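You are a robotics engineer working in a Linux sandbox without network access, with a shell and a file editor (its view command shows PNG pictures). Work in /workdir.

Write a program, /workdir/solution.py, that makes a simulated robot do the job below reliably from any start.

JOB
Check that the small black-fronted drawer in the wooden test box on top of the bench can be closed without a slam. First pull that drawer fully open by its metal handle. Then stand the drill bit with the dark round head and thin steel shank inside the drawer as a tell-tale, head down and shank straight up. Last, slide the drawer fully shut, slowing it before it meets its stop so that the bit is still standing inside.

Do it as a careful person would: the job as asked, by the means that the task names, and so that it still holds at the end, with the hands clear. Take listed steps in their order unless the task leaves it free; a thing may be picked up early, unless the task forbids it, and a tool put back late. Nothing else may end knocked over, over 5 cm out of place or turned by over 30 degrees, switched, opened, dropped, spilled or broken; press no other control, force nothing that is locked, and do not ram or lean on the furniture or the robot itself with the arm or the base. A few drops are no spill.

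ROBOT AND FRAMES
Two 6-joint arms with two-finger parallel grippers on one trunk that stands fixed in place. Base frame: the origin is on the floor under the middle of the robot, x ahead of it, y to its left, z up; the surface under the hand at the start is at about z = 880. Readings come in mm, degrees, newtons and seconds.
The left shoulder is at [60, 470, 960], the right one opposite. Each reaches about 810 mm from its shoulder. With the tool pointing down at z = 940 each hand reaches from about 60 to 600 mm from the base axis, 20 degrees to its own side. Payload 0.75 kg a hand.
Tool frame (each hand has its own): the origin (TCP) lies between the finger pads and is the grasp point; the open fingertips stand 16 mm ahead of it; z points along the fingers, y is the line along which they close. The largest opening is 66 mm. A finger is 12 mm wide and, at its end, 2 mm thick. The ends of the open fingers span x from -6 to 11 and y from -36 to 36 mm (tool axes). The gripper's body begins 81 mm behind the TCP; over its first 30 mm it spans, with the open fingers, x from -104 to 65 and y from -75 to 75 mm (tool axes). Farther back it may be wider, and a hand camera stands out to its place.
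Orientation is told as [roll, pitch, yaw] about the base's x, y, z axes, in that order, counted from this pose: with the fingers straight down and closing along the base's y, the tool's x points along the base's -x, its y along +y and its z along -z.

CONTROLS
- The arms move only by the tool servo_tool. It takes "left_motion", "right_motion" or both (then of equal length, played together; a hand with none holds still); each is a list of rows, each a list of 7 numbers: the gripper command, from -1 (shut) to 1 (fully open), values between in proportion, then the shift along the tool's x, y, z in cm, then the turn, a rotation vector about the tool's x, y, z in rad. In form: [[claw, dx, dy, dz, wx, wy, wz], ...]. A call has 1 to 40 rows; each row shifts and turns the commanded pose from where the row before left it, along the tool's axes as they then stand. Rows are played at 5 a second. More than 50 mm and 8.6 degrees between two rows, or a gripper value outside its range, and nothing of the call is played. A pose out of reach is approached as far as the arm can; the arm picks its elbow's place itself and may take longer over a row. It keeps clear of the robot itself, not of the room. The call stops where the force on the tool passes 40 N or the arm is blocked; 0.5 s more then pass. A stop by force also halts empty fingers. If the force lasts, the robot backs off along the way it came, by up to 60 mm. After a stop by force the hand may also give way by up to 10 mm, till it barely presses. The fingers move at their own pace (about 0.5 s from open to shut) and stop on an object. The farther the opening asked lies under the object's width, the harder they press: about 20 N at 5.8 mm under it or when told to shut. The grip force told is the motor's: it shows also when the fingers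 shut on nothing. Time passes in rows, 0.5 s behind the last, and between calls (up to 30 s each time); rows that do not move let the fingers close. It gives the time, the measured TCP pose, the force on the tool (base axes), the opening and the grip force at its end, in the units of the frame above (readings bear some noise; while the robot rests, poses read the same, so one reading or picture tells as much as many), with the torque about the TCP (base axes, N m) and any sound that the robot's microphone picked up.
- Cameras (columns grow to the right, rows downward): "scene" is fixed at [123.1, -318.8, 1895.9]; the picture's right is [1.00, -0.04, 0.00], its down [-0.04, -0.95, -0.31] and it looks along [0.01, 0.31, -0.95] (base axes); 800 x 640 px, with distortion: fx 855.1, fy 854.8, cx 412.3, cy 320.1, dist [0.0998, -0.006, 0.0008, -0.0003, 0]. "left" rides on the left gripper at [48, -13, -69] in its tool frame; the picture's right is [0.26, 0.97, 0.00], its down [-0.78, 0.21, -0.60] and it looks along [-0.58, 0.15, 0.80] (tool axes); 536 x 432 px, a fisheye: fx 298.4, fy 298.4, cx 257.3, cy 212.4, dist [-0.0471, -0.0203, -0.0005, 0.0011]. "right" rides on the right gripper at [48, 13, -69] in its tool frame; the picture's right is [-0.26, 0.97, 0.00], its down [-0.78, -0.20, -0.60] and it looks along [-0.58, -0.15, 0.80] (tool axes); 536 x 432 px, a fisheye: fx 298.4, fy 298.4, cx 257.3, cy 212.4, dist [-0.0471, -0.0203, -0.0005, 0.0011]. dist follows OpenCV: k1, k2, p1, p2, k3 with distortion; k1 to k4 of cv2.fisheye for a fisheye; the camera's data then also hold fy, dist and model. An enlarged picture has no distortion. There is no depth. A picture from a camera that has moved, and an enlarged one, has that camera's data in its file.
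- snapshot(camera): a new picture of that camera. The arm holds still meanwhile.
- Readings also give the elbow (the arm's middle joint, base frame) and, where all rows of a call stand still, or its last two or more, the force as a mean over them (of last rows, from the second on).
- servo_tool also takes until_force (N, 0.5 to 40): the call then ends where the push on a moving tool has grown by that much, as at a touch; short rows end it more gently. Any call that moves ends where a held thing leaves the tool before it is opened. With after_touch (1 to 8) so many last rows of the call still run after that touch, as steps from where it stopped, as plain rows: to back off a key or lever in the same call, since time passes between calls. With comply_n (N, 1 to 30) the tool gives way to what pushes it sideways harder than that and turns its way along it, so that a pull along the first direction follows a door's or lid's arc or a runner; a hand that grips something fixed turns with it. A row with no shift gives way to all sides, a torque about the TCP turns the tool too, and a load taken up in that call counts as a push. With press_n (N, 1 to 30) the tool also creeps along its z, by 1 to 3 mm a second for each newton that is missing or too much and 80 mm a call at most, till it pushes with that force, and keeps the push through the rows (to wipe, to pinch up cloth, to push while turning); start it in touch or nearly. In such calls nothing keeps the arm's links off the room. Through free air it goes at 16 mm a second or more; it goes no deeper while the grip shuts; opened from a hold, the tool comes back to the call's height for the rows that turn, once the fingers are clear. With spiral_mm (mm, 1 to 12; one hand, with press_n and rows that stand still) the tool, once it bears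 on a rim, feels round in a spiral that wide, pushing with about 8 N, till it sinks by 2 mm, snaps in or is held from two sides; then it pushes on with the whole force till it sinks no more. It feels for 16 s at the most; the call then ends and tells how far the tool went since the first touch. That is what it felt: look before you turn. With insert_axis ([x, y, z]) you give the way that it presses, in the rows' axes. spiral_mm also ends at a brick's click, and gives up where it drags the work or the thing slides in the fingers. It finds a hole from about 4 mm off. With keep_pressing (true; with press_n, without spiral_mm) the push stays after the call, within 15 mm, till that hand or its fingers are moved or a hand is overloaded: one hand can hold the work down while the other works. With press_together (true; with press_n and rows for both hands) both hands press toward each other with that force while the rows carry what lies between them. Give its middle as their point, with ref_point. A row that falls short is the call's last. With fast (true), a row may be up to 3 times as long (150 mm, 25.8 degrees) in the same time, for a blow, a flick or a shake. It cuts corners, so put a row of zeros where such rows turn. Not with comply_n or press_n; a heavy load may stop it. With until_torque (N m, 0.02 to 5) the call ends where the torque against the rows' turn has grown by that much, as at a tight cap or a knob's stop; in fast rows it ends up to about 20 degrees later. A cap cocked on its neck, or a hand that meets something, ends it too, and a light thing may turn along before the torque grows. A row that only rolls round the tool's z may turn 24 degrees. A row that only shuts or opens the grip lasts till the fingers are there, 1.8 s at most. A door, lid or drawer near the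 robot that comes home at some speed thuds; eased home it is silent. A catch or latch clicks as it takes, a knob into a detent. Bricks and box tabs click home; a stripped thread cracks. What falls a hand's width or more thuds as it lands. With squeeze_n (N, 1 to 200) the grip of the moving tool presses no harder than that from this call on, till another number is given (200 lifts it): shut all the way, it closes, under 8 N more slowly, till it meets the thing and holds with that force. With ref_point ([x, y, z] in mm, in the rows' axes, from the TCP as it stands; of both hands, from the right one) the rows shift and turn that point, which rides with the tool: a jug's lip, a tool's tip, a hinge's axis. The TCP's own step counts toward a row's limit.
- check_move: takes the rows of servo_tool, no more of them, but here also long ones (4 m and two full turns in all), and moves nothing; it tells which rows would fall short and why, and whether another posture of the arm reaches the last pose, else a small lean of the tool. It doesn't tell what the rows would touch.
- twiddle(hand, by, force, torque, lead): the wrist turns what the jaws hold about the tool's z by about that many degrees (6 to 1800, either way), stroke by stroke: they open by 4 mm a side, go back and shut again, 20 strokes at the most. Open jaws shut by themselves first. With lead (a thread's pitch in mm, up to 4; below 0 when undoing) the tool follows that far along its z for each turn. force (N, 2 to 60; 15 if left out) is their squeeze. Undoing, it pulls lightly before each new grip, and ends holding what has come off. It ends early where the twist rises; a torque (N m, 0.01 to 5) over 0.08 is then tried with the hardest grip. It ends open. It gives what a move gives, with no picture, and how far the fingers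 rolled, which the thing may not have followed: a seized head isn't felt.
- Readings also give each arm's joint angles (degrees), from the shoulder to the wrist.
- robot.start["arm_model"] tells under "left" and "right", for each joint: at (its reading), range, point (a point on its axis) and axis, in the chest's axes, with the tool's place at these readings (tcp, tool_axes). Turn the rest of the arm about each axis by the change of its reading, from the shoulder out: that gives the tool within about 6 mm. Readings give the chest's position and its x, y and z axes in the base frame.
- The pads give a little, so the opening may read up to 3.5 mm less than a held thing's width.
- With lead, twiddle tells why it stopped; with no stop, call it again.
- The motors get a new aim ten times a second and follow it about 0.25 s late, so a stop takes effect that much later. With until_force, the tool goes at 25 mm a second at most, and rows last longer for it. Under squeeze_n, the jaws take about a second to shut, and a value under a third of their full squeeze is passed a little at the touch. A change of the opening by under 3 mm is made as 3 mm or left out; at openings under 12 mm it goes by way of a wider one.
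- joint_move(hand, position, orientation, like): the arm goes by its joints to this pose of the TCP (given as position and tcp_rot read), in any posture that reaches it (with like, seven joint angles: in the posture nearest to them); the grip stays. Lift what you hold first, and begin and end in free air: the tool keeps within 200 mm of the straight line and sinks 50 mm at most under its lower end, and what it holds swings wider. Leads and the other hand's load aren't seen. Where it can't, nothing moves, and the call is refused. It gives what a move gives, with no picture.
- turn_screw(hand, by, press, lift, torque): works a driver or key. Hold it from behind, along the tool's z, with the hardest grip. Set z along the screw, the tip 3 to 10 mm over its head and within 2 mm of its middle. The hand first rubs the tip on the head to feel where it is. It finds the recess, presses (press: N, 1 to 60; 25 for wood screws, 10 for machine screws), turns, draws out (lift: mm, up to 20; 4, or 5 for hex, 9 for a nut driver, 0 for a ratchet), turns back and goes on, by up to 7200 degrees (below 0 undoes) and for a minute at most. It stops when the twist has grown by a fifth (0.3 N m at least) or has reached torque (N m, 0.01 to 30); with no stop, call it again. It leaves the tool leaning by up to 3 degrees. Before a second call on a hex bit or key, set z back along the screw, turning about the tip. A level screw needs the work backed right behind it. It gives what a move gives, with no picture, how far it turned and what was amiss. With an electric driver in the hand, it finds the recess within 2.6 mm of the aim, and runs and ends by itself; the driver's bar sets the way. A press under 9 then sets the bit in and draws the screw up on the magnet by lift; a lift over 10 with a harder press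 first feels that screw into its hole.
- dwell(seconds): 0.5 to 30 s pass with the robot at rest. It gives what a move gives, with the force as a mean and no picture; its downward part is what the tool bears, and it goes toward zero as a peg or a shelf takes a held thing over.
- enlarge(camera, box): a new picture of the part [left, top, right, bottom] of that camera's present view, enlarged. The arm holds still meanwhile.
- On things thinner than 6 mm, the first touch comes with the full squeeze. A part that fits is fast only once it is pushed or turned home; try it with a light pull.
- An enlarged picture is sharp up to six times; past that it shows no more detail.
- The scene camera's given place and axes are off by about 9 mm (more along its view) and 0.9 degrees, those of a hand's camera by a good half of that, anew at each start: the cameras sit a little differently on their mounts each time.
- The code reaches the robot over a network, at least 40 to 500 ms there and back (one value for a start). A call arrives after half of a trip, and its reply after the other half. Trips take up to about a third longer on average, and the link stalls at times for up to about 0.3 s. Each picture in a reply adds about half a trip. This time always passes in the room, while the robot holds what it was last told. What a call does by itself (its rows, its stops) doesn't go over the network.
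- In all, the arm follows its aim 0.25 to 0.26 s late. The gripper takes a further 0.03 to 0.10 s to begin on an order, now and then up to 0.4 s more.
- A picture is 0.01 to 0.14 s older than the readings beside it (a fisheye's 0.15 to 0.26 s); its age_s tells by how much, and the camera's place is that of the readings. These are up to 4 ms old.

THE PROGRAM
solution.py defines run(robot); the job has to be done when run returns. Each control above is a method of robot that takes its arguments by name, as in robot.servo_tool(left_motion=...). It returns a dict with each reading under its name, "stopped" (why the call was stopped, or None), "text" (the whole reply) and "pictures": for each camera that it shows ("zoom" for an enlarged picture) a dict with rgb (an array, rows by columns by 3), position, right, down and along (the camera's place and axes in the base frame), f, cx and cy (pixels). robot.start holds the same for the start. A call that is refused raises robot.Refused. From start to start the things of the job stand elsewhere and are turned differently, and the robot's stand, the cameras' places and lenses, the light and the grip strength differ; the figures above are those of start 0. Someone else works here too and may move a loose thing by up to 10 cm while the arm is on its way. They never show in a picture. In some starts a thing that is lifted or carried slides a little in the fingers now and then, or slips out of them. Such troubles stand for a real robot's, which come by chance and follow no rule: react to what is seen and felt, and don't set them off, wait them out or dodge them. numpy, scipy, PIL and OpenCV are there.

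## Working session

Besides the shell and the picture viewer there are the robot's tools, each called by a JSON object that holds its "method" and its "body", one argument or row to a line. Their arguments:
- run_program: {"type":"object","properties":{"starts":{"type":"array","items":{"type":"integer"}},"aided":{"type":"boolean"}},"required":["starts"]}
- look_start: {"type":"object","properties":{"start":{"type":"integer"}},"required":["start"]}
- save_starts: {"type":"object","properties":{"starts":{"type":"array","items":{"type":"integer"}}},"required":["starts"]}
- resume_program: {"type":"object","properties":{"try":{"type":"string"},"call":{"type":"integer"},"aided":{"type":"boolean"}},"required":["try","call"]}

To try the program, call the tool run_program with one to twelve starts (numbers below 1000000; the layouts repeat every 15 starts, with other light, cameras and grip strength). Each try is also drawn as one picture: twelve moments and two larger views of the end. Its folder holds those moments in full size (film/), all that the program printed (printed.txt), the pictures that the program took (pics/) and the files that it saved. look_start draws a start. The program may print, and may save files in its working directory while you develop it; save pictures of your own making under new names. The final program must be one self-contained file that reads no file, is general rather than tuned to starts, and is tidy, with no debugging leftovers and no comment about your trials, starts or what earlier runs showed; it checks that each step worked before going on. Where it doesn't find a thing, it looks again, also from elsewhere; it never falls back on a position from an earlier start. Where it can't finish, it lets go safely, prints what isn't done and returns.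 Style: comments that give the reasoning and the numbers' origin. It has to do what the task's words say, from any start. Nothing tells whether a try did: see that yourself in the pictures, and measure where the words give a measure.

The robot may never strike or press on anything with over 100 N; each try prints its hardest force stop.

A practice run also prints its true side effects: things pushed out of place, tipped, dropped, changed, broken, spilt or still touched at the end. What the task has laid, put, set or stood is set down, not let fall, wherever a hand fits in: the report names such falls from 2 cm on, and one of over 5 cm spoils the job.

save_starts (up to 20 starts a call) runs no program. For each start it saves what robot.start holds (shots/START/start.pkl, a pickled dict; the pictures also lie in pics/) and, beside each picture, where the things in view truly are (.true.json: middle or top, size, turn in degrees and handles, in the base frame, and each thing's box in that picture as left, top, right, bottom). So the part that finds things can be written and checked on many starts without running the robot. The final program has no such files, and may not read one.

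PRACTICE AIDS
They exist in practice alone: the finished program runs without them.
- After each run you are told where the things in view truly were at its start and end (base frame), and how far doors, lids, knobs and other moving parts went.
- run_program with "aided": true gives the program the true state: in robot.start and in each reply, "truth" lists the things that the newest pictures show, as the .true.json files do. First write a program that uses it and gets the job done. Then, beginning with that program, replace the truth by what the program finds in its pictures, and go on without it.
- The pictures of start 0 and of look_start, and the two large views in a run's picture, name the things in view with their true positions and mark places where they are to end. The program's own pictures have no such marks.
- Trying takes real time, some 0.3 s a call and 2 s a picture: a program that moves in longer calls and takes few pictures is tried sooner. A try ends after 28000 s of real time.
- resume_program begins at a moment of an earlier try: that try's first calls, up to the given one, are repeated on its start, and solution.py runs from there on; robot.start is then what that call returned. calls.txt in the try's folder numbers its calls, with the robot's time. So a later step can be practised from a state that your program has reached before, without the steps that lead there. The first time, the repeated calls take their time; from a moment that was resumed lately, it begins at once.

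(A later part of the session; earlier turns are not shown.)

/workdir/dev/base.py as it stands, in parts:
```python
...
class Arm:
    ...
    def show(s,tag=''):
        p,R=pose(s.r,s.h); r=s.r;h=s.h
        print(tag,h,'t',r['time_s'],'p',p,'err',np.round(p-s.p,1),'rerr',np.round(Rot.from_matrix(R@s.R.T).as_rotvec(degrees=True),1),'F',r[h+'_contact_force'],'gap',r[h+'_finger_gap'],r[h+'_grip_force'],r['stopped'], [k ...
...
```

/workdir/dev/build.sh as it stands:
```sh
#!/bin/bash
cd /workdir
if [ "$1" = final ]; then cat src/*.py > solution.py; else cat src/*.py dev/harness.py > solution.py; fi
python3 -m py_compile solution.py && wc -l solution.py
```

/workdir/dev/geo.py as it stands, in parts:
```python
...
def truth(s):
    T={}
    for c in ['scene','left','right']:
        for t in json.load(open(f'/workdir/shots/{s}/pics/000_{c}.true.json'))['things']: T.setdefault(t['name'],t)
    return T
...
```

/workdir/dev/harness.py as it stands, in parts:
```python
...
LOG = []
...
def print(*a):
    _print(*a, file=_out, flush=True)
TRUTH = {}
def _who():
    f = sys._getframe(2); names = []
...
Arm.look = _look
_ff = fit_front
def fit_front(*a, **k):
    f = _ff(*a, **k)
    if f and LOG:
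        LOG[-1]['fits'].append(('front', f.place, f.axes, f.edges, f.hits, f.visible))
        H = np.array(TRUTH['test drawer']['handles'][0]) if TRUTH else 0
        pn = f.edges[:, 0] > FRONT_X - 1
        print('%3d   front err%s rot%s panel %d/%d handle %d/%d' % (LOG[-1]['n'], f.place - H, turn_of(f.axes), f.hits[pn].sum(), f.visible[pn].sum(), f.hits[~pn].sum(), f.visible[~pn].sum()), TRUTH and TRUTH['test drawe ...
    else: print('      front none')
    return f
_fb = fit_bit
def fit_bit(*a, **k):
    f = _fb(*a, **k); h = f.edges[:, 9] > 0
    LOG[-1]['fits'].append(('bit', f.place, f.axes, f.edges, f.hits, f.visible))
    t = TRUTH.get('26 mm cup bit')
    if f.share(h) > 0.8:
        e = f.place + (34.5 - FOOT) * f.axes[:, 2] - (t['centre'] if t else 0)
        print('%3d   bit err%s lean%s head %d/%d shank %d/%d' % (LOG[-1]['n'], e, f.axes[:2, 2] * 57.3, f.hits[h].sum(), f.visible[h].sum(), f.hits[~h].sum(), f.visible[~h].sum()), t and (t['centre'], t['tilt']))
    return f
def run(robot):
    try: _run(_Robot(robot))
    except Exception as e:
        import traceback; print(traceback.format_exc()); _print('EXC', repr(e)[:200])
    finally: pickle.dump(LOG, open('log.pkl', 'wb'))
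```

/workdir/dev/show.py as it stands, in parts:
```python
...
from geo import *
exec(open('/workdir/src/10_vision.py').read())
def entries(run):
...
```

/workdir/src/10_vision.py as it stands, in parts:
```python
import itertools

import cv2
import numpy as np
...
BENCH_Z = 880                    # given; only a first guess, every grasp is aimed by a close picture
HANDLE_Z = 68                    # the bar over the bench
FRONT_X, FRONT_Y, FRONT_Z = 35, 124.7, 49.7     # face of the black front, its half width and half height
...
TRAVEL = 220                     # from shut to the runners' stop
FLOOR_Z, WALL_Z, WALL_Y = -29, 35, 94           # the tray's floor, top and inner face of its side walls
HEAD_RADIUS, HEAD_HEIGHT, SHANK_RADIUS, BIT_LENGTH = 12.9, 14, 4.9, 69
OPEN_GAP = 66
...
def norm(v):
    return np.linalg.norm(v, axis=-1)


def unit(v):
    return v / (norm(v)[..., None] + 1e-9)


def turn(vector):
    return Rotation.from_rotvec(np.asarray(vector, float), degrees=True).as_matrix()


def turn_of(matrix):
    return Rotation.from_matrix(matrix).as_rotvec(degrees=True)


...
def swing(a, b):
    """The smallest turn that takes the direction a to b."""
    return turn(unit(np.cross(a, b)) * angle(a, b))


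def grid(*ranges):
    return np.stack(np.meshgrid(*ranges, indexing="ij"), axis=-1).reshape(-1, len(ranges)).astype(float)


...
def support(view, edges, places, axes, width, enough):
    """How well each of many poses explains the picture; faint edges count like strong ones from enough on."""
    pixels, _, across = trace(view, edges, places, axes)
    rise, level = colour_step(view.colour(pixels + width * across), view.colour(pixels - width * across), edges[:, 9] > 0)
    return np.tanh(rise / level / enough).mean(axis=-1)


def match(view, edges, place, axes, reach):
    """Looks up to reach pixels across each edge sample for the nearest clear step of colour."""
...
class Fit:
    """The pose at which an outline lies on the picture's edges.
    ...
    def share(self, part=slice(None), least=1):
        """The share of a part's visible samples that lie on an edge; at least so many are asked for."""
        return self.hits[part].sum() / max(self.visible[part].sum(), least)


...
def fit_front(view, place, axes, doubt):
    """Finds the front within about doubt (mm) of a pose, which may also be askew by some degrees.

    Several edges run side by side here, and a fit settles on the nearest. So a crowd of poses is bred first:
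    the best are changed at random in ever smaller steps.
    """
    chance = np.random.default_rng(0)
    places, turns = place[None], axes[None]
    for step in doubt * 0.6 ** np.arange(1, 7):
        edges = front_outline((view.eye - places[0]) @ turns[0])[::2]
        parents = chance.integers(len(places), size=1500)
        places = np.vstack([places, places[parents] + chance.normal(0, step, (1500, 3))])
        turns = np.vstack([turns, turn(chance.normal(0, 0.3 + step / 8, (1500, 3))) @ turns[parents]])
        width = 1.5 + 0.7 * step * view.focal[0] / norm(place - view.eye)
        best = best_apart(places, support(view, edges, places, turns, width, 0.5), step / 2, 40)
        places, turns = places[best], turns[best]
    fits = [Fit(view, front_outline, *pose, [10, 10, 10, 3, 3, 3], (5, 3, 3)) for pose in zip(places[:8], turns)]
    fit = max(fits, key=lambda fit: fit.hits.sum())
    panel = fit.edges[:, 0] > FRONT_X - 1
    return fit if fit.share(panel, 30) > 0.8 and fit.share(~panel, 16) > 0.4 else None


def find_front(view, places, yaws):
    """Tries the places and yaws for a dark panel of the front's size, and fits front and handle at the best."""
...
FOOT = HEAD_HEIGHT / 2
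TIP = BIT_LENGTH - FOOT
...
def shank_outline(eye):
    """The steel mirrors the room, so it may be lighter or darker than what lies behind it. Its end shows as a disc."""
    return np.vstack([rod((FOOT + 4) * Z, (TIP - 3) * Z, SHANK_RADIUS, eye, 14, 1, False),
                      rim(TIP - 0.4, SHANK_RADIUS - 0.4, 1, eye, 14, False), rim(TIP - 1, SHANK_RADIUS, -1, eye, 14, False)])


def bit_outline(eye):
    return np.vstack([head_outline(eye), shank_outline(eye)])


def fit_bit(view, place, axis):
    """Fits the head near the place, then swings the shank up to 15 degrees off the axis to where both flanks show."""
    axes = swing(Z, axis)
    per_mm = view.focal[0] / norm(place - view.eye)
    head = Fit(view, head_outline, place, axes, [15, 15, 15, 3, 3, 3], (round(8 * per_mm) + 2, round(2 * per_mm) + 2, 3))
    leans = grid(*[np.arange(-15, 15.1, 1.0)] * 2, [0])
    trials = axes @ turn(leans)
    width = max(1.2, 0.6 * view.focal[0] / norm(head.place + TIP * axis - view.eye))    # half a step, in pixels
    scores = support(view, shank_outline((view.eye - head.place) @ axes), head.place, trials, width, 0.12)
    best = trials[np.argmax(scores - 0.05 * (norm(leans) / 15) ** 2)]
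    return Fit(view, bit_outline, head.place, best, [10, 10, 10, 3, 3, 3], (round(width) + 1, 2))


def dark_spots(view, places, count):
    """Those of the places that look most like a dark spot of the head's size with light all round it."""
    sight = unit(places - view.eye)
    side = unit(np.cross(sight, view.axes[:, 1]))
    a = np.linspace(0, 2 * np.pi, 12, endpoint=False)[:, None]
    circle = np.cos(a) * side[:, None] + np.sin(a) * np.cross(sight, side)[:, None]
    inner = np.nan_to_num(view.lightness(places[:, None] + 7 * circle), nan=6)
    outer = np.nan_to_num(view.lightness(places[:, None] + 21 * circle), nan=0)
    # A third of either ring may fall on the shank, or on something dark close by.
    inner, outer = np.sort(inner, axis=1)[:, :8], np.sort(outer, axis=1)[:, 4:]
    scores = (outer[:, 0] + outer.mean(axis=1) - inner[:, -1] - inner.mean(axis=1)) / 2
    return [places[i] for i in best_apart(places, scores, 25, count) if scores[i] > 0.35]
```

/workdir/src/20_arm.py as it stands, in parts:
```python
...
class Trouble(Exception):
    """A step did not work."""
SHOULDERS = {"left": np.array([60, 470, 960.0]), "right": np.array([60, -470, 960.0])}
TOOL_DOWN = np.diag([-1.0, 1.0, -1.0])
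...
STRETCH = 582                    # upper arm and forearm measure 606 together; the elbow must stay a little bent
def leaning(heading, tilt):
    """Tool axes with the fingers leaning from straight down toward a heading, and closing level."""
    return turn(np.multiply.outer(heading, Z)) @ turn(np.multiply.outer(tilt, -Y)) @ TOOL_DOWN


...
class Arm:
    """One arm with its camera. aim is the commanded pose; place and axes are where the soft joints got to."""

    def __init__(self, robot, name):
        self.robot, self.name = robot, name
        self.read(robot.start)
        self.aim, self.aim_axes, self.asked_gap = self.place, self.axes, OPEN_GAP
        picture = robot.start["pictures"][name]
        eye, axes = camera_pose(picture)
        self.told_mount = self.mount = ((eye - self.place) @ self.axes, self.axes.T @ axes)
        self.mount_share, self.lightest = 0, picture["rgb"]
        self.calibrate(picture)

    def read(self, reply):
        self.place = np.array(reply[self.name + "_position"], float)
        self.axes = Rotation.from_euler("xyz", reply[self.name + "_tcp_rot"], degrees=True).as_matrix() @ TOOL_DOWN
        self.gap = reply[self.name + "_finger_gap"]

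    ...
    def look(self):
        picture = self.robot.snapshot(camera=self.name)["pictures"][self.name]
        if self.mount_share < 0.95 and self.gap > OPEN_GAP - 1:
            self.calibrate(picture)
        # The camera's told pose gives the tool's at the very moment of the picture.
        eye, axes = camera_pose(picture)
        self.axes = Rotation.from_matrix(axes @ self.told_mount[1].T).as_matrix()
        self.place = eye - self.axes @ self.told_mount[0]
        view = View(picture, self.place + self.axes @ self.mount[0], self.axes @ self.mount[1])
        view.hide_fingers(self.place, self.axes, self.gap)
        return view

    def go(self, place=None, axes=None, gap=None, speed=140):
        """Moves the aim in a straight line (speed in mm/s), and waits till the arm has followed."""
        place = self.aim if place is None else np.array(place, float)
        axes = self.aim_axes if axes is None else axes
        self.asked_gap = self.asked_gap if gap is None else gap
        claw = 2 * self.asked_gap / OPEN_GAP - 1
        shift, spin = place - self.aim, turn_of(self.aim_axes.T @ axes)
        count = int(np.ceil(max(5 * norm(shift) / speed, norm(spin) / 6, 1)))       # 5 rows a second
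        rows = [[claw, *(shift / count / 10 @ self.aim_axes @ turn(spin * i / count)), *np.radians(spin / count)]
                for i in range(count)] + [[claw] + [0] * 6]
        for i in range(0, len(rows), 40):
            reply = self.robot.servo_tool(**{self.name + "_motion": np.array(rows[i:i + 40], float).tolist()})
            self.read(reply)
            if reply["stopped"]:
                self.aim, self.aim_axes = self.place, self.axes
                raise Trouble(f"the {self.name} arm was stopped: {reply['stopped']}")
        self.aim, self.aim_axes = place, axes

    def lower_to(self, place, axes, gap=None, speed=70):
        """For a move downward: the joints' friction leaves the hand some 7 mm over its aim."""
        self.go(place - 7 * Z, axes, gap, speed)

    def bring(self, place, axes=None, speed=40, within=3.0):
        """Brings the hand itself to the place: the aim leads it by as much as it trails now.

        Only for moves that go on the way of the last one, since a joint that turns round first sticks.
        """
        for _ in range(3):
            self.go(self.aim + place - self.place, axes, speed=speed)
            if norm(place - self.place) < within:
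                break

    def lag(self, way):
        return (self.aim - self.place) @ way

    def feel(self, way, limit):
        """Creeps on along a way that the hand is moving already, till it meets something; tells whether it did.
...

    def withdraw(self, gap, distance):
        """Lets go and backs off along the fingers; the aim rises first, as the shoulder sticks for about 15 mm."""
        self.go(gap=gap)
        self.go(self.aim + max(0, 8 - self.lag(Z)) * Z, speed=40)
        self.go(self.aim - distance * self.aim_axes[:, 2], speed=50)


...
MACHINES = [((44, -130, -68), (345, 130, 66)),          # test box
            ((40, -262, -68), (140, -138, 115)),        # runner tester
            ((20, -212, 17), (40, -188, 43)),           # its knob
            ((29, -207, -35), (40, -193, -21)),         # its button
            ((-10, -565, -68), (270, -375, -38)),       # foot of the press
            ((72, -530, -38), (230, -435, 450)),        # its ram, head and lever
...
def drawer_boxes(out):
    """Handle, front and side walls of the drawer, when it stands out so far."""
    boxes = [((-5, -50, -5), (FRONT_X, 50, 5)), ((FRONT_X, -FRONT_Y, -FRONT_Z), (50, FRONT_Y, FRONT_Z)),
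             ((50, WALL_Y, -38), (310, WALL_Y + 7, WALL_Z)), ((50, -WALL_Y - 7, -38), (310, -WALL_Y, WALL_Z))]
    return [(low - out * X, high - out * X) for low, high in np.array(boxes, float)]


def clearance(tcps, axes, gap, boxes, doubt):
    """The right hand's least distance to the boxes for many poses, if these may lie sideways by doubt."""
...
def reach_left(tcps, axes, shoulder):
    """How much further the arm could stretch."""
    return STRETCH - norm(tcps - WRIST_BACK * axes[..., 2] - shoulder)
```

```bash
cd /workdir; python3 - <<'E'
p='src/10_vision.py';s=open(p).read()
s=s.replace("""    fits = [Fit(view, front_outline, *pose, [10, 10, 10, 3, 3, 3], (5, 3, 3)) for pose in zip(places[:8], turns)]
""","""    poses = [(place, axes), *zip(places[:8], turns)]
    fits = [Fit(view, front_outline, *pose, [10, 10, 10, 3, 3, 3], (5, 3, 3)) for pose in poses]
""")
a=s.index("def fit_bit");b=s.index("def dark_spots")
s=s[:a]+'''# head and shank are the shares of their outlines that the picture bears out.
Bit = namedtuple("Bit", "place axis head shank", defaults=(1, 1))


def fit_bit(view, place, axis):
    """Fits the head near the place, then swings the shank up to 15 degrees off the axis to where both flanks show."""
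    axes = swing(Z, axis)
    per_mm = view.focal[0] / norm(place - view.eye)
    head = Fit(view, head_outline, place, axes, [15, 15, 15, 3, 3, 3], (round(8 * per_mm) + 2, round(2 * per_mm) + 2, 3))
    leans = grid(*[np.arange(-15, 15.1, 1.0)] * 2, [0])
    trials = axes @ turn(leans)
    width = max(1.2, 0.6 * view.focal[0] / norm(head.place + TIP * axis - view.eye))    # half a step, in pixels
    scores = support(view, shank_outline((view.eye - head.place) @ axes), head.place, trials, width, 0.12)
    best = trials[np.argmax(scores - 0.05 * (norm(leans) / 15) ** 2)]
    whole = Fit(view, bit_outline, head.place, best, [10, 10, 10, 3, 3, 3], (round(width) + 1, 2))
    on_head = whole.edges[:, 9] > 0
    bit = Bit(whole.place, whole.axes[:, 2], whole.share(on_head, 20), whole.share(~on_head, 20))
    # In some light the shank can't be told from the wood that it mirrors; then the head alone counts.
    return bit if bit.shank > 0.7 and bit.head > head.share(least=20) - 0.07 else Bit(head.place, axis, head.share(least=20), bit.shank)


'''+s[b:]
s=s.replace("import itertools\n","import itertools\nfrom collections import namedtuple\n")
open(p,'w').write(s)

p='src/20_arm.py';s=open(p).read()
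s=s.replace('''    """One arm with its camera. aim is the commanded pose; place and axes are where the soft joints got to."""

    def __init__(self, robot, name):
        self.robot, self.name = robot, name
''','''    """One arm with its camera. aim is the commanded pose; place and axes are where the soft joints got to."""

    def __init__(self, robot, name):
        self.robot, self.name = robot, name
        self.skew = np.eye(3)           # how the tool truly stands to its reading
''')
s=s.replace('''        self.axes = Rotation.from_euler("xyz", reply[self.name + "_tcp_rot"], degrees=True).as_matrix() @ TOOL_DOWN
''','''        rotation = Rotation.from_euler("xyz", reply[self.name + "_tcp_rot"], degrees=True)
        self.axes = rotation.as_matrix() @ TOOL_DOWN @ self.skew
''')
s=s.replace('''        self.axes = Rotation.from_matrix(axes @ self.told_mount[1].T).as_matrix()
        self.place = eye - self.axes @ self.told_mount[0]
''','''        axes = Rotation.from_matrix(axes @ self.told_mount[1].T).as_matrix()
        self.place, self.axes = eye - axes @ self.told_mount[0], axes @ self.skew
''')
s=s.replace('''    def go(self, place=None''','''    def true_up(self, fit, axes):
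        """Corrects the wrist's readings by a seen thing whose true axes are known; gives where that thing then is."""
        correction = axes @ fit.axes.T
        change = self.axes.T @ correction @ self.axes
        self.skew, self.axes, self.aim_axes = self.skew @ change, self.axes @ change, self.aim_axes @ change
        return self.place + correction @ (fit.place - self.place)

    def go(self, place=None''')
s=s.replace('''        shift, spin = place - self.aim, turn_of(self.aim_axes.T @ axes)
        count = int(np.ceil(max(5 * norm(shift) / speed, norm(spin) / 6, 1)))       # 5 rows a second
        rows = [[claw, *(shift / count / 10 @ self.aim_axes @ turn(spin * i / count)), *np.radians(spin / count)]
                for i in range(count)] + [[claw] + [0] * 6]
''','''        shift = self.skew @ self.aim_axes.T @ (place - self.aim)
        spin = self.skew @ turn_of(self.aim_axes.T @ axes)
        count = int(np.ceil(max(5 * norm(shift) / speed, norm(spin) / 6, 1)))       # 5 rows a second
        rows = [[claw, *(shift / count / 10 @ turn(spin * i / count)), *np.radians(spin / count)]
                for i in range(count)] + [[claw] + [0] * 6]
''')
s=s.replace('''        for _ in range(3):
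            self.go(self.aim + place - self.place, axes, speed=speed)
            if norm(place - self.place) < within:
                break
''','''        for _ in range(3):
            self.go(self.aim + place - self.place, axes, speed=speed)
            miss = norm(place - self.place)
            if miss < within:
                break
            if miss > 9:        # more than friction ever leaves
                raise Trouble(f"something is in the {self.name} hand's way")
''')
s=s.replace('''    def withdraw(self, gap, distance):
        """Lets go and backs off along the fingers; the aim rises first, as the shoulder sticks for about 15 mm."""
        self.go(gap=gap)
        self.go(''','''    def withdraw(self, distance):
        """Backs off along the fingers; the aim rises first, as the shoulder sticks for about 15 mm."""
        self.go(''')
s=s.replace("((20, -212, 17), (40, -188, 43)),","((18, -215, 15), (40, -185, 45)),")
s=s.replace("((-5, -50, -5), (FRONT_X, 50, 5)), ((FRONT_X, -FRONT_Y, -FRONT_Z), (50, FRONT_Y, FRONT_Z))","((-5, -50, -5), (FRONT_X, 50, 5)), ((FRONT_X, -FRONT_Y, -FRONT_Z), (50, FRONT_Y, FRONT_Z))")
open(p,'w').write(s)
E
cat > src/30_job.py <<'E'
# ---------------------------------------------------------------------------- the job
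# The handle is pinched across its bar from 40 degrees off the upright: one finger goes down between bar and
# front, and the camera looks on from the left.
HANDLE_AXES = leaning(0, 40) @ turn(90 * Z)
HANDLE_PINCH = np.array([3, 0, 5.0])      # the middle of the pads (tool axes)
HANDLE_GAP = 44                           # leaves 17 mm beside the bar, and 9 mm between fingertip and front
# The shank is pinched near its top, so that the hand stays over the tray's walls.
BIT_PINCH, PINCH_HEIGHT, BIT_GAP = np.array([3, 0, 3.0]), 54, 32
TILTS = np.arange(16, 51, 2.0)
LOW, HIGH = 40 - HANDLE_Z, WALL_Z + 22    # the carried bit's foot clears what lies on the bench, and the tray's wall

# A way to hold the upright bit with its foot at a point of the drawer's frame.
Grip = namedtuple("Grip", "rating foot heading tilt room")


def persist(step, recover, tries):
    """Does a step, and after a trouble recovers and does it anew."""
    for attempt in range(1, tries + 1):
        try:
            if attempt > 1:
                recover()
            return step()
        except Trouble as trouble:
            if attempt == tries:
                raise
            print(f"Trying again: {trouble}.")


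class Job:
    def __init__(self, robot):
        self.left, self.right = Arm(robot, "left"), Arm(robot, "right")
        self.frame = None       # the drawer's axes
        # Each arm's readings are off in their own way, so each keeps its own places.
        self.origin = None      # the shut drawer's handle for the right arm
        self.shut = None        # the same for the left arm
        self.handle = None      # where the handle is now, for the left arm
        self.held = None        # the bit in the right hand's axes, while it is held
        self.picked = None      # the grip with which it was picked up
        self.failed_spots = []

    def to_base(self, points):
        return np.asarray(points, float) @ self.frame.T + self.origin

    def to_drawer(self, points):
        return (points - self.origin) @ self.frame

    @property
    def out(self):
        """How far the drawer stands out."""
        return 0 if self.shut is None else (self.shut - self.handle) @ self.frame[:, 0]

    # ------------------------------------------------------------------------ getting ready
    def draw_hands_back(self):
        """Brings both hands before the bench's edge, where nothing stands in their way."""
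        self.right.go([190, -250, 1090], leaning(0, 15))
        left = self.left
        if left.place[1] > 340:
            # A tall partition may stand between this hand and the box, from about 170 mm before the shoulder
            # on. Turned sideways the hand reaches only 75 mm ahead, so it passes close by the shoulder.
            left.go([115, max(left.place[1] - 130, 340), 1090], leaning(-90, 0))
            left.go([115, 250, 1090], speed=60)

    def find_drawer(self):
        left = self.left
        places = grid(np.arange(280, 600, 10), np.arange(-100, 300, 10), BENCH_Z + HANDLE_Z + np.array([-15, 0, 15]))
        for y, heading, tilt in ((140, 0, 52), (200, -15, 42), (100, 15, 45), (60, -15, 52)):
            left.go([195, y, 1085], leaning(heading, tilt))
            front = find_front(left.look(), places, np.arange(-24, 25, 8))
            if front:
                # The wrist's readings are off by up to 6 degrees, so a smaller skew says that the box stands square.
                yaw = turn_of(front.axes)[2]
                self.frame = turn((yaw if abs(yaw) > 8 else 0) * Z)
                self.origin = self.handle = left.true_up(front, self.frame)
                return
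        raise Trouble("the drawer was not found")

    def take_bearings(self):
        """Shows the front to the right hand, in about the posture in which it will reach into the drawer."""
        right = self.right
        self.left.go([170, 250, 1085])
        for place, heading in (([-110, -90, 70], 45), ([-140, -70, 80], 30)):
            right.go(self.to_base(place), self.frame @ leaning(heading, 30))
            front = fit_front(right.look(), self.origin, self.frame, 35)
            if front:
                self.origin = right.true_up(front, self.frame)
                return
        raise Trouble("the right camera did not find the drawer")

    # ------------------------------------------------------------------------ the drawer
    def see_front(self, doubt):
        front = fit_front(self.left.look(), self.handle, self.frame, doubt)
        if front:
            self.handle = self.left.true_up(front, self.frame)
        return front

    def find_front_again(self):
        """Looks for the front where it should be, then from beside and all along the drawer's way."""
        left = self.left
        if self.see_front(25):
            return
        places = self.handle + grid(np.arange(-60, 240, 8), [-15, 0, 15], [-15, 0, 15]) @ self.frame.T
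        for shift in ([0, 0, 25], [-20, 30, 0]):
            left.go(left.aim + shift)
            front = find_front(left.look(), places, [turn_of(self.frame)[2]])
            if front:
                self.handle = left.true_up(front, self.frame)
                return
        raise Trouble("the drawer's front was not seen from near")

    def handle_pose(self, back):
        axes = self.frame @ HANDLE_AXES
        # From a little below the fingers' line, the bar is seen against the black front.
        return self.handle - axes @ (HANDLE_PINCH + back * Z) - min(back / 4, 10) * Z, axes

    def grip_handle(self):
        """Closes in on the handle and aims anew from a picture at each stop, since the arm's errors change."""
        left = self.left
        left.go(*self.handle_pose(95))
        self.find_front_again()
        left.lower_to(*self.handle_pose(45), gap=HANDLE_GAP)
        self.see_front(8)
        left.lower_to(*self.handle_pose(20), speed=40)
        self.see_front(4)
        if self.shut is None:
            self.shut = self.handle
        left.bring(*self.handle_pose(0), speed=30)
        left.go(gap=0)
        self.check_handle()

    def check_handle(self):
        if not 3.5 < self.left.gap < 13:        # the 10 mm bar reads 7 to 10 between the soft pads
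            raise Trouble("the handle is not in the fingers")
        self.handle = self.left.place + self.left.axes @ HANDLE_PINCH

    def slide(self, goal):
        """Slides the held drawer to the stop at which it stands out by goal, ever more slowly."""
        left, side = self.left, self.frame[:, 1]
        sense = 1 if goal else -1
        way, strain = -sense * self.frame[:, 0], left.lag(side)
        # At 45 mm/s no jolt could tip the bit: with its heavy head that takes about 300 mm/s.
        for short_of, speed in ((160, 45), (115, 45), (70, 45), (30, 30), (10, 12)):
            step = sense * (goal - self.out) - short_of
            if step > 0:
                # Sideways the aim follows where the runners lead the hand.
                left.go(left.aim + step * way - (left.lag(side) - strain) * side, speed=speed)
                self.check_handle()
                if left.lag(way) > 22:
                    left.go(left.aim - 14 * way, speed=20)
                    raise Trouble("the drawer sticks")
        stopped = left.feel(way, 45)
        self.check_handle()
        if not stopped:
            raise Trouble("the drawer's stop was not felt")

    def let_handle_go(self):
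        left = self.left
        if self.handle is not None and norm(left.place - self.handle) < 70:
            left.go(gap=HANDLE_GAP)
            left.withdraw(85)

    def move_drawer(self, goal):
        self.grip_handle()
        self.slide(goal)
        self.let_handle_go()
        self.find_front_again()
        # Between the two ends of the way, readings and pictures agree to about 4 mm.
        if (goal - self.out if goal else self.out) > 6:
            raise Trouble(f"the drawer stands out by {self.out:.0f} mm")

    # ------------------------------------------------------------------------ finding the bit
    def watch_bench(self, y=-280, heading=0):
        self.right.go(self.to_base([-170, y, 140]), self.frame @ leaning(heading, 20), gap=OPEN_GAP)

    def find_bit(self):
        """Looks over the bench from one place after the other; a head without a shank counts only in the end."""
        places = self.to_base(grid(np.arange(-150, 150, 5), np.arange(-720, 50, 5), [FOOT - HANDLE_Z]))
        heads = []
        for y, heading in ((-280, 0), (-480, 0), (-230, 35), (-380, -20)):
            self.watch_bench(y, heading)
            view = self.right.look()
            # The true head shows all round its outline; other dark spots do not come over nine tenths.
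            heads += [bit for bit in (fit_bit(view, spot, Z) for spot in dark_spots(view, places, 8)) if bit.head > 0.92]
            if any(bit.shank > 0.55 for bit in heads):
                break
        if not heads:
            raise Trouble("the bit was not found")
        return max(heads, key=lambda bit: bit.shank)

    def see_bit(self, bit, radius):
        """Finds the standing bit again near where it was."""
        view = self.right.look()
        near = np.arange(-radius, radius + 1, 3)
        bits = [fit_bit(view, spot, bit.axis) for spot in dark_spots(view, bit.place + grid(near, near, [0]), 3)]
        bits = [seen for seen in bits if seen.head > 0.75 and norm(seen.place - bit.place) < radius]
        if not bits:
            raise Trouble("the bit does not stand where it did")
        return max(bits, key=lambda seen: seen.head)

    # ------------------------------------------------------------------------ choosing the grip
    def rate_grips(self, feet, headings, out):
        """For each tilt the best grip among the feet and headings: far from everything, and with the elbow bent."""
        shoulder = self.to_drawer(SHOULDERS["right"])
        foot, heading = np.repeat(feet, len(headings), axis=0), np.tile(headings, len(feet))
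        outward = np.degrees(np.arctan2(*(foot - shoulder)[:, 1::-1].T))
        best = []
        for tilt in TILTS:
            axes = leaning(heading, np.full(len(heading), tilt))
            tcps = foot + PINCH_HEIGHT * Z - axes @ BIT_PINCH
            room = clearance(tcps, axes, BIT_GAP, MACHINES + drawer_boxes(out), 8)
            rating = (np.minimum(room, 14 + room / 10) - np.maximum(16 - reach_left(tcps, axes, shoulder), 0) ** 2 / 60
                      - np.abs(heading - outward) / 40 - abs(tilt - 26) / 8)
            i = np.argmax(rating)
            best.append(Grip(rating[i], foot[i], heading[i], tilt, room[i]))
        return best

    def places_in_tray(self):
        spots = grid(np.arange(-125, -49, 15), np.arange(-44, 17, 10), [FLOOR_Z])
        spots = np.array([spot for spot in spots if all(norm(spot - failed) > 20 for failed in self.failed_spots)])
        return self.rate_grips(spots, np.arange(40, 91, 10.0), TRAVEL)

    @staticmethod
    def cost_of(askew):
        """A bit set down up to 10 degrees askew just rocks onto its head: it tips only from 33 degrees on."""
        return 0.6 * abs(askew) + 10 * max(abs(askew) - 10, 0)

    def choose_grip(self, bit):
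        """The grip that leaves the hand the most room both here and in the tray."""
        foot = np.append(self.to_drawer(bit.place)[:2], -HANDLE_Z)

        def rating(pair):
            low, high = sorted(grip.rating for grip in pair)
            return low + high / 10 - self.cost_of(pair[0].tilt - pair[1].tilt)

        picks = self.rate_grips(foot[None], np.arange(-60, 91, 5.0), self.out)
        return max(itertools.product(picks, self.places_in_tray()), key=rating)[0]

    # ------------------------------------------------------------------------ picking the bit up
    def bit_pose(self, bit, grip, back):
        axes = self.frame @ leaning(grip.heading, grip.tilt)
        # Coming in a little from below keeps the head well inside the picture.
        return bit.place + (PINCH_HEIGHT - FOOT) * bit.axis - axes @ (BIT_PINCH + back * (Z - X / 8)), axes

    def pick_bit(self):
        right = self.right
        bit = self.find_bit()._replace(axis=Z)      # its lean is only seen well from near
        right.go(*self.bit_pose(bit, self.choose_grip(bit), 110))
        bit = self.see_bit(bit, 50)._replace(axis=Z)
        grip = self.choose_grip(bit)
        print("plan", grip)
        if grip.room < -8:
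            raise Trouble("there is no room for the hand at the bit")
        # If someone moves the bit meanwhile, the hand must not follow it sideways with the fingers beside it.
        for back, radius in ((55, 24), (22, 12)):
            right.lower_to(*self.bit_pose(bit, grip, back), gap=BIT_GAP, speed=25 + back)
            bit = self.see_bit(bit, radius)
        right.bring(*self.bit_pose(bit, grip, 0), speed=30)
        self.held = Bit((bit.place - right.place) @ right.axes, bit.axis @ right.axes)
        self.picked = grip
        right.go(gap=0)
        self.check_bit()
        right.go(right.aim + 50 * Z, speed=50)
        self.check_bit()

    def holds_bit(self):
        return self.right.asked_gap == 0 and 5 < self.right.gap < 13       # the 10 mm shank reads about 9

    def check_bit(self):
        """Makes sure that the bit is in the fingers, and sees how it sits there now."""
        right = self.right
        view = right.look()
        if not self.holds_bit():
            raise Trouble("the bit is not in the fingers")
        # It can only slide and turn in the plane between the pads.
        heads = self.held.place + grid(np.arange(-24, 25, 2), [0], np.arange(-24, 25, 2))
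        spots = [right.place + right.axes @ self.held.place] + dark_spots(view, heads @ right.axes.T + right.place, 1)
        bits = [fit_bit(view, spot, unit(right.place + right.axes @ BIT_PINCH - spot)) for spot in spots]
        bit = max(bits, key=lambda bit: bit.head + bit.shank / 2)
        if bit.head > 0.75:         # else it is before something as dark
            self.held = Bit((bit.place - right.place) @ right.axes, bit.axis @ right.axes)
        print("held", self.held.place, self.held_tilt(), "foot", self.foot())

    def held_tilt(self):
        """The hand's tilt at which the held bit is upright."""
        return np.degrees(np.arctan2(-self.held.axis[0], -self.held.axis[2]))

    def foot(self):
        """Where the held bit's foot is, in the drawer's frame."""
        return self.to_drawer(self.right.place + self.right.axes @ (self.held.place - FOOT * self.held.axis))

    # ------------------------------------------------------------------------ carrying it and setting it down
    def carry(self, foot, grip, speed):
        """Brings the held bit's foot to a point; the hand leans more where the arm would not reach."""
        for tilt in np.arange(grip.tilt, 60):
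            axes = self.frame @ leaning(grip.heading, tilt)
            place = self.to_base(foot) - axes @ (self.held.place - FOOT * self.held.axis)
            if reach_left(place, axes, SHOULDERS["right"]) > -4:
                break
        self.right.go(place, axes, speed=speed)
        self.check_bit()

    def carry_beside(self, y, grip):
        """Carries the bit low over the free strip of the bench, to beside the drawer's way."""
        foot = self.foot()
        if foot[0] > -40:
            self.carry([-60, foot[1], LOW], self.picked, 80)
        self.carry([-70, y, LOW], grip, 80)

    def set_down(self, spot, grip):
        """Lowers the bit till it is felt to stand, lets go, and sees that it stands by itself."""
        right = self.right
        self.carry(spot + 40 * Z, grip, 40)
        self.carry(spot + 12 * Z, grip, 30)
        touched = right.feel(-Z, 42)
        self.check_bit()
        # The heights that the arm reads are good to about 5 mm. A touch higher up is the hand's, not the bit's.
        if not touched or self.foot()[2] - spot[2] > 10:
            self.failed_spots.append(spot)
            raise Trouble("the bit did not come to stand")
        bit = Bit(right.place + right.axes @ self.held.place, Z)
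        right.go(gap=BIT_GAP)
        right.withdraw(55)
        self.see_bit(bit, 18)

    def put_bit_in(self):
        if not self.holds_bit():
            self.pick_bit()
        grip = max(self.places_in_tray(), key=lambda grip: grip.rating - self.cost_of(grip.tilt - self.held_tilt()))
        print("place", grip)
        if self.foot()[1] < -WALL_Y:
            self.carry_beside(-165, grip)
            self.carry([-80, -150, HIGH + 8], grip, 80)
        self.carry([grip.foot[0], min(grip.foot[1], -45), HIGH], grip, 60)
        self.set_down(grip.foot, grip)

    def raise_right_hand(self):
        """Takes the right hand up from where it is, with the bit or without."""
        right = self.right
        if self.holds_bit():
            foot = self.foot()
            over_tray = foot[1] > -FRONT_Y and self.out > 50
            right.go(right.aim + max((HIGH if over_tray else LOW) + 10 - foot[2], 0) * Z, speed=50)
        elif self.to_drawer(right.place)[2] < 110:
            right.withdraw(40)
            right.go(right.aim + max(125 - self.to_drawer(right.aim)[2], 0) * Z, speed=80)

    # ------------------------------------------------------------------------ the three steps
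    def open_drawer(self):
        self.draw_hands_back()
        self.find_drawer()
        self.take_bearings()
        # A bit that could be moved into the drawer's way meanwhile is picked up first, and held aside.
        if self.to_drawer(self.find_bit().place)[1] > -(FRONT_Y + HEAD_RADIUS + 110):
            persist(self.hold_bit_aside, self.raise_right_hand, 5)
        persist(lambda: self.move_drawer(TRAVEL), self.let_handle_go, 4)
        self.left.go(self.left.aim + 70 * Y)

    def hold_bit_aside(self):
        if not self.holds_bit():
            self.pick_bit()
        self.carry_beside(-260, self.picked._replace(heading=35))

    def stand_bit(self):
        persist(self.put_bit_in, self.raise_right_hand, 7)
        self.raise_right_hand()
        self.watch_bench()

    def shut_drawer(self):
        persist(lambda: self.move_drawer(0), self.let_handle_go, 4)

    def put_bit_back(self):
        if self.origin is None:
            return
        self.raise_right_hand()
        if self.holds_bit():
            spot = np.array([-70, -190, -HANDLE_Z])
            grip = self.picked._replace(heading=45, tilt=self.held_tilt())
            self.carry([*spot[:2], max(self.foot()[2], LOW)], grip, 60)
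            self.set_down(spot, grip)


def run(robot):
    job = Job(robot)
    steps = {"the drawer is not fully open": job.open_drawer,
             "the bit does not stand in the drawer": job.stand_bit,
             "the drawer is not shut on the bit": job.shut_drawer}
    for number, step in enumerate(steps.values()):
        try:
            step()
        except (Trouble, robot.Refused) as trouble:
            print(f"Giving up: {trouble}. Not done: {'; '.join(list(steps)[number:])}.")
            for let_go in (job.let_handle_go, job.put_bit_back):
                try:
                    let_go()
                except (Trouble, robot.Refused) as further:
                    print(f"While letting go: {further}.")
            return
    print("The drawer was opened fully and eased shut again with the bit standing in it.")
E
python3 - <<'E'
p='/workdir/dev/harness.py';s=open(p).read()
a=s.index("_ff = fit_front");b=s.index("def run(robot):")
s=s[:a]+'''_ff = fit_front
def fit_front(*a, **k):
    f = _ff(*a, **k)
    if f and LOG:
        LOG[-1]['fits'].append(('front', f.place, f.axes, f.edges, f.hits, f.visible))
        H = np.array(TRUTH['test drawer']['handles'][0]) if 'test drawer' in TRUTH else 0
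        pn = f.edges[:, 0] > FRONT_X - 1
        print('%3d   front err%s rot%s panel %d/%d handle %d/%d' % (LOG[-1]['n'], f.place - H, turn_of(f.axes), f.hits[pn].sum(), f.visible[pn].sum(), f.hits[~pn].sum(), f.visible[~pn].sum()), 'test drawer' in TRUTH and TRUTH['test drawer']['now'])
    else: print('      front none')
    return f
_tu = Arm.true_up
def _tu2(self, *a):
    p = _tu(self, *a); H = np.array(TRUTH['test drawer']['handles'][0]) if 'test drawer' in TRUTH else 0
    print('      trued %s err%s skew%s' % (self.name, p - H, turn_of(self.skew))); return p
Arm.true_up = _tu2
_fb = fit_bit
def fit_bit(view, *a, **k):
    f = _fb(view, *a, **k); A = swing(Z, f.axis); E = bit_outline((view.eye - f.place) @ A)
    _, _, o, fd, vis = match(view, E, f.place, A, 4)
    t = TRUTH.get('26 mm cup bit')
    if f.head > 0.7:
        LOG[-1]['fits'].append(('bit', f.place, A, E, fd & (np.abs(o) < 2), vis))
        e = f.place + (34.5 - FOOT) * f.axis - (t['centre'] if t else 0)
        print('%3d   bit err%s lean%s head %.2f shank %.2f' % (LOG[-1]['n'], e, f.axis[:2] * 57.3, f.head, f.shank), t and (t['centre'], t['tilt']))
    return f
'''+s[b:]
s=s.replace("""    _print(*a, file=_out, flush=True)
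""","""    _print(*a, file=_out, flush=True)
    if str(a[0]).startswith(('Trying', 'Giving', 'While')): _print(*a)
""")
open(p,'w').write(s)
E
cat > dev/plan.py <<'E'
import sys,time; sys.path.insert(0,'/workdir/dev')
from geo import *
import glob
for f in sorted(glob.glob('/workdir/src/*.py')): exec(open(f).read())
np.set_printoptions(suppress=True,precision=1,linewidth=200)
for s in range(15):
    T=truth(s);H=np.array(T['test drawer']['handles'][0]);B=np.array(T['26 mm cup bit']['centre'])
    j=Job.__new__(Job);j.origin=j.shut=H;j.frame=np.eye(3);j.handle=H-(220*X if (B-H)[1]<-248 else 0);j.failed_spots=[];t0=time.time()
    a=j.choose_grip(Bit(B,Z));t1=time.time()
    b=max(j.places_in_tray(), key=lambda grip: grip.rating - j.cost_of(grip.tilt - a.tilt))
    w=lambda g:STRETCH-reach_left(g.foot+54*Z-leaning(g.heading,g.tilt)@BIT_PINCH+H,leaning(g.heading,g.tilt),SHOULDERS['right'])
    print(s,H[:2],'pick r%.1f %s h%d t%d room%.1f'%a,'w%.0f'%w(a),' place r%.1f %s h%d t%d room%.1f'%b,'w%.0f'%w(b),'%.1fs'%(t1-t0))
E
python3 dev/plan.py; dev/build.sh
```

```text
0 [368. 110.] pick r17.9 [ -77. -376.  -68.] h40 t24 room42.3 w279  place r16.5 [-80. -14. -29.] h70 t24 room28.2 w567 2.5s
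1 [368. 160.] pick r20.2 [-107. -488.  -68.] h-5 t30 room77.2 w237  place r15.1 [-95. -34. -29.] h80 t30 room19.1 w568 2.2s
2 [468. 160.] pick r-3.4 [  13. -165.  -68.] h-10 t50 room1.4 w571  place r6.4 [-110.  -34.  -29.] h90 t46 room9.6 w564 2.5s
3 [418. 160.] pick r20.6 [ -89. -236.  -68.] h40 t34 room79.7 w398  place r13.1 [-95. -34. -29.] h80 t34 room15.9 w574 2.4s
4 [468.  60.] pick r19.0 [ -77. -178.  -68.] h40 t26 room51.3 w428  place r16.4 [-65. -14. -29.] h50 t26 room27.0 w569 2.4s
5 [418. 110.] pick r14.8 [ -33. -184.  -68.] h15 t32 room24.8 w456  place r14.9 [-80.  -4. -29.] h60 t32 room17.9 w567 2.2s
6 [368. 160.] pick r10.4 [  -9. -357.  -68.] h75 t46 room13.8 w317  place r11.1 [-65.  16. -29.] h60 t46 room14.1 w570 2.5s
7 [368. 160.] pick r22.0 [-101. -291.  -68.] h50 t30 room87.0 w336  place r15.1 [-95. -34. -29.] h80 t30 room19.1 w568 2.5s
8 [368. 160.] pick r12.1 [  33. -343.  -68.] h30 t26 room12.3 w394  place r14.2 [-95. -44. -29.] h80 t26 room15.4 w574 2.5s
9 [368. 160.] pick r14.9 [ -43. -485.  -68.] h5 t30 room19.8 w263  place r15.1 [-95. -34. -29.] h80 t30 room19.1 w568 2.4s
10 [368. 110.] pick r14.0 [  -7. -259.  -68.] h35 t38 room17.7 w349  place r14.8 [-50.  16. -29.] h60 t38 room25.1 w556 2.3s
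11 [368. 110.] pick r19.1 [ -89. -396.  -68.] h40 t24 room53.8 w261  place r16.5 [-80. -14. -29.] h70 t24 room28.2 w567 2.0s
12 [368. 160.] pick r16.2 [ -60. -416.  -68.] h40 t30 room26.9 w274  place r15.1 [-95. -34. -29.] h80 t30 room19.1 w568 1.9s
13 [468.  60.] pick r21.3 [-103. -149.  -68.] h40 t26 room75.9 w434  place r16.4 [-65. -14. -29.] h50 t26 room27.0 w569 2.0s
14 [368. 110.] pick r20.1 [-111. -530.  -68.] h-15 t26 room68.7 w207  place r16.5 [-80. -14. -29.] h70 t26 room25.3 w560 2.1s
997 solution.py
```

```bash
cd /workdir; python3 - <<'E'
p='src/30_job.py';s=open(p).read()
s=s.replace("""            rating = (np.minimum(room, 14 + room / 10) - np.maximum(16 - reach_left(tcps, axes, shoulder), 0) ** 2 / 60
                      - np.abs(heading - outward) / 40 - abs(tilt - 26) / 8)
""","""            rating = (np.minimum.reduce([room, 6 + room / 3, 11 + room / 12])        # more room counts ever less
                      - np.maximum(16 - reach_left(tcps, axes, shoulder), 0) ** 2 / 60
                      - np.abs(heading - outward) / 40 - abs(tilt - 26) / 8)
""")
open(p,'w').write(s)
E
python3 dev/plan.py | sed -n '3p;4p;7p;9p;11p'; dev/build.sh
```

```text
2 [468. 160.] pick r-3.4 [  13. -165.  -68.] h-10 t50 room1.4 w571  place r6.0 [-110.  -34.  -29.] h90 t46 room9.6 w564 2.0s
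3 [418. 160.] pick r16.2 [ -89. -236.  -68.] h35 t36 room83.4 w396  place r9.0 [-95. -34. -29.] h80 t36 room13.9 w568 1.7s
6 [368. 160.] pick r9.0 [  -9. -357.  -68.] h40 t26 room9.2 w356  place r9.9 [-95. -44. -29.] h80 t26 room15.4 w574 2.1s
8 [368. 160.] pick r9.9 [  33. -343.  -68.] h35 t26 room12.1 w393  place r9.9 [-95. -44. -29.] h80 t26 room15.4 w574 1.8s
10 [368. 110.] pick r10.5 [  -7. -259.  -68.] h20 t38 room20.6 w362  place r11.4 [-50.  16. -29.] h60 t38 room25.1 w556 1.8s
998 solution.py
```

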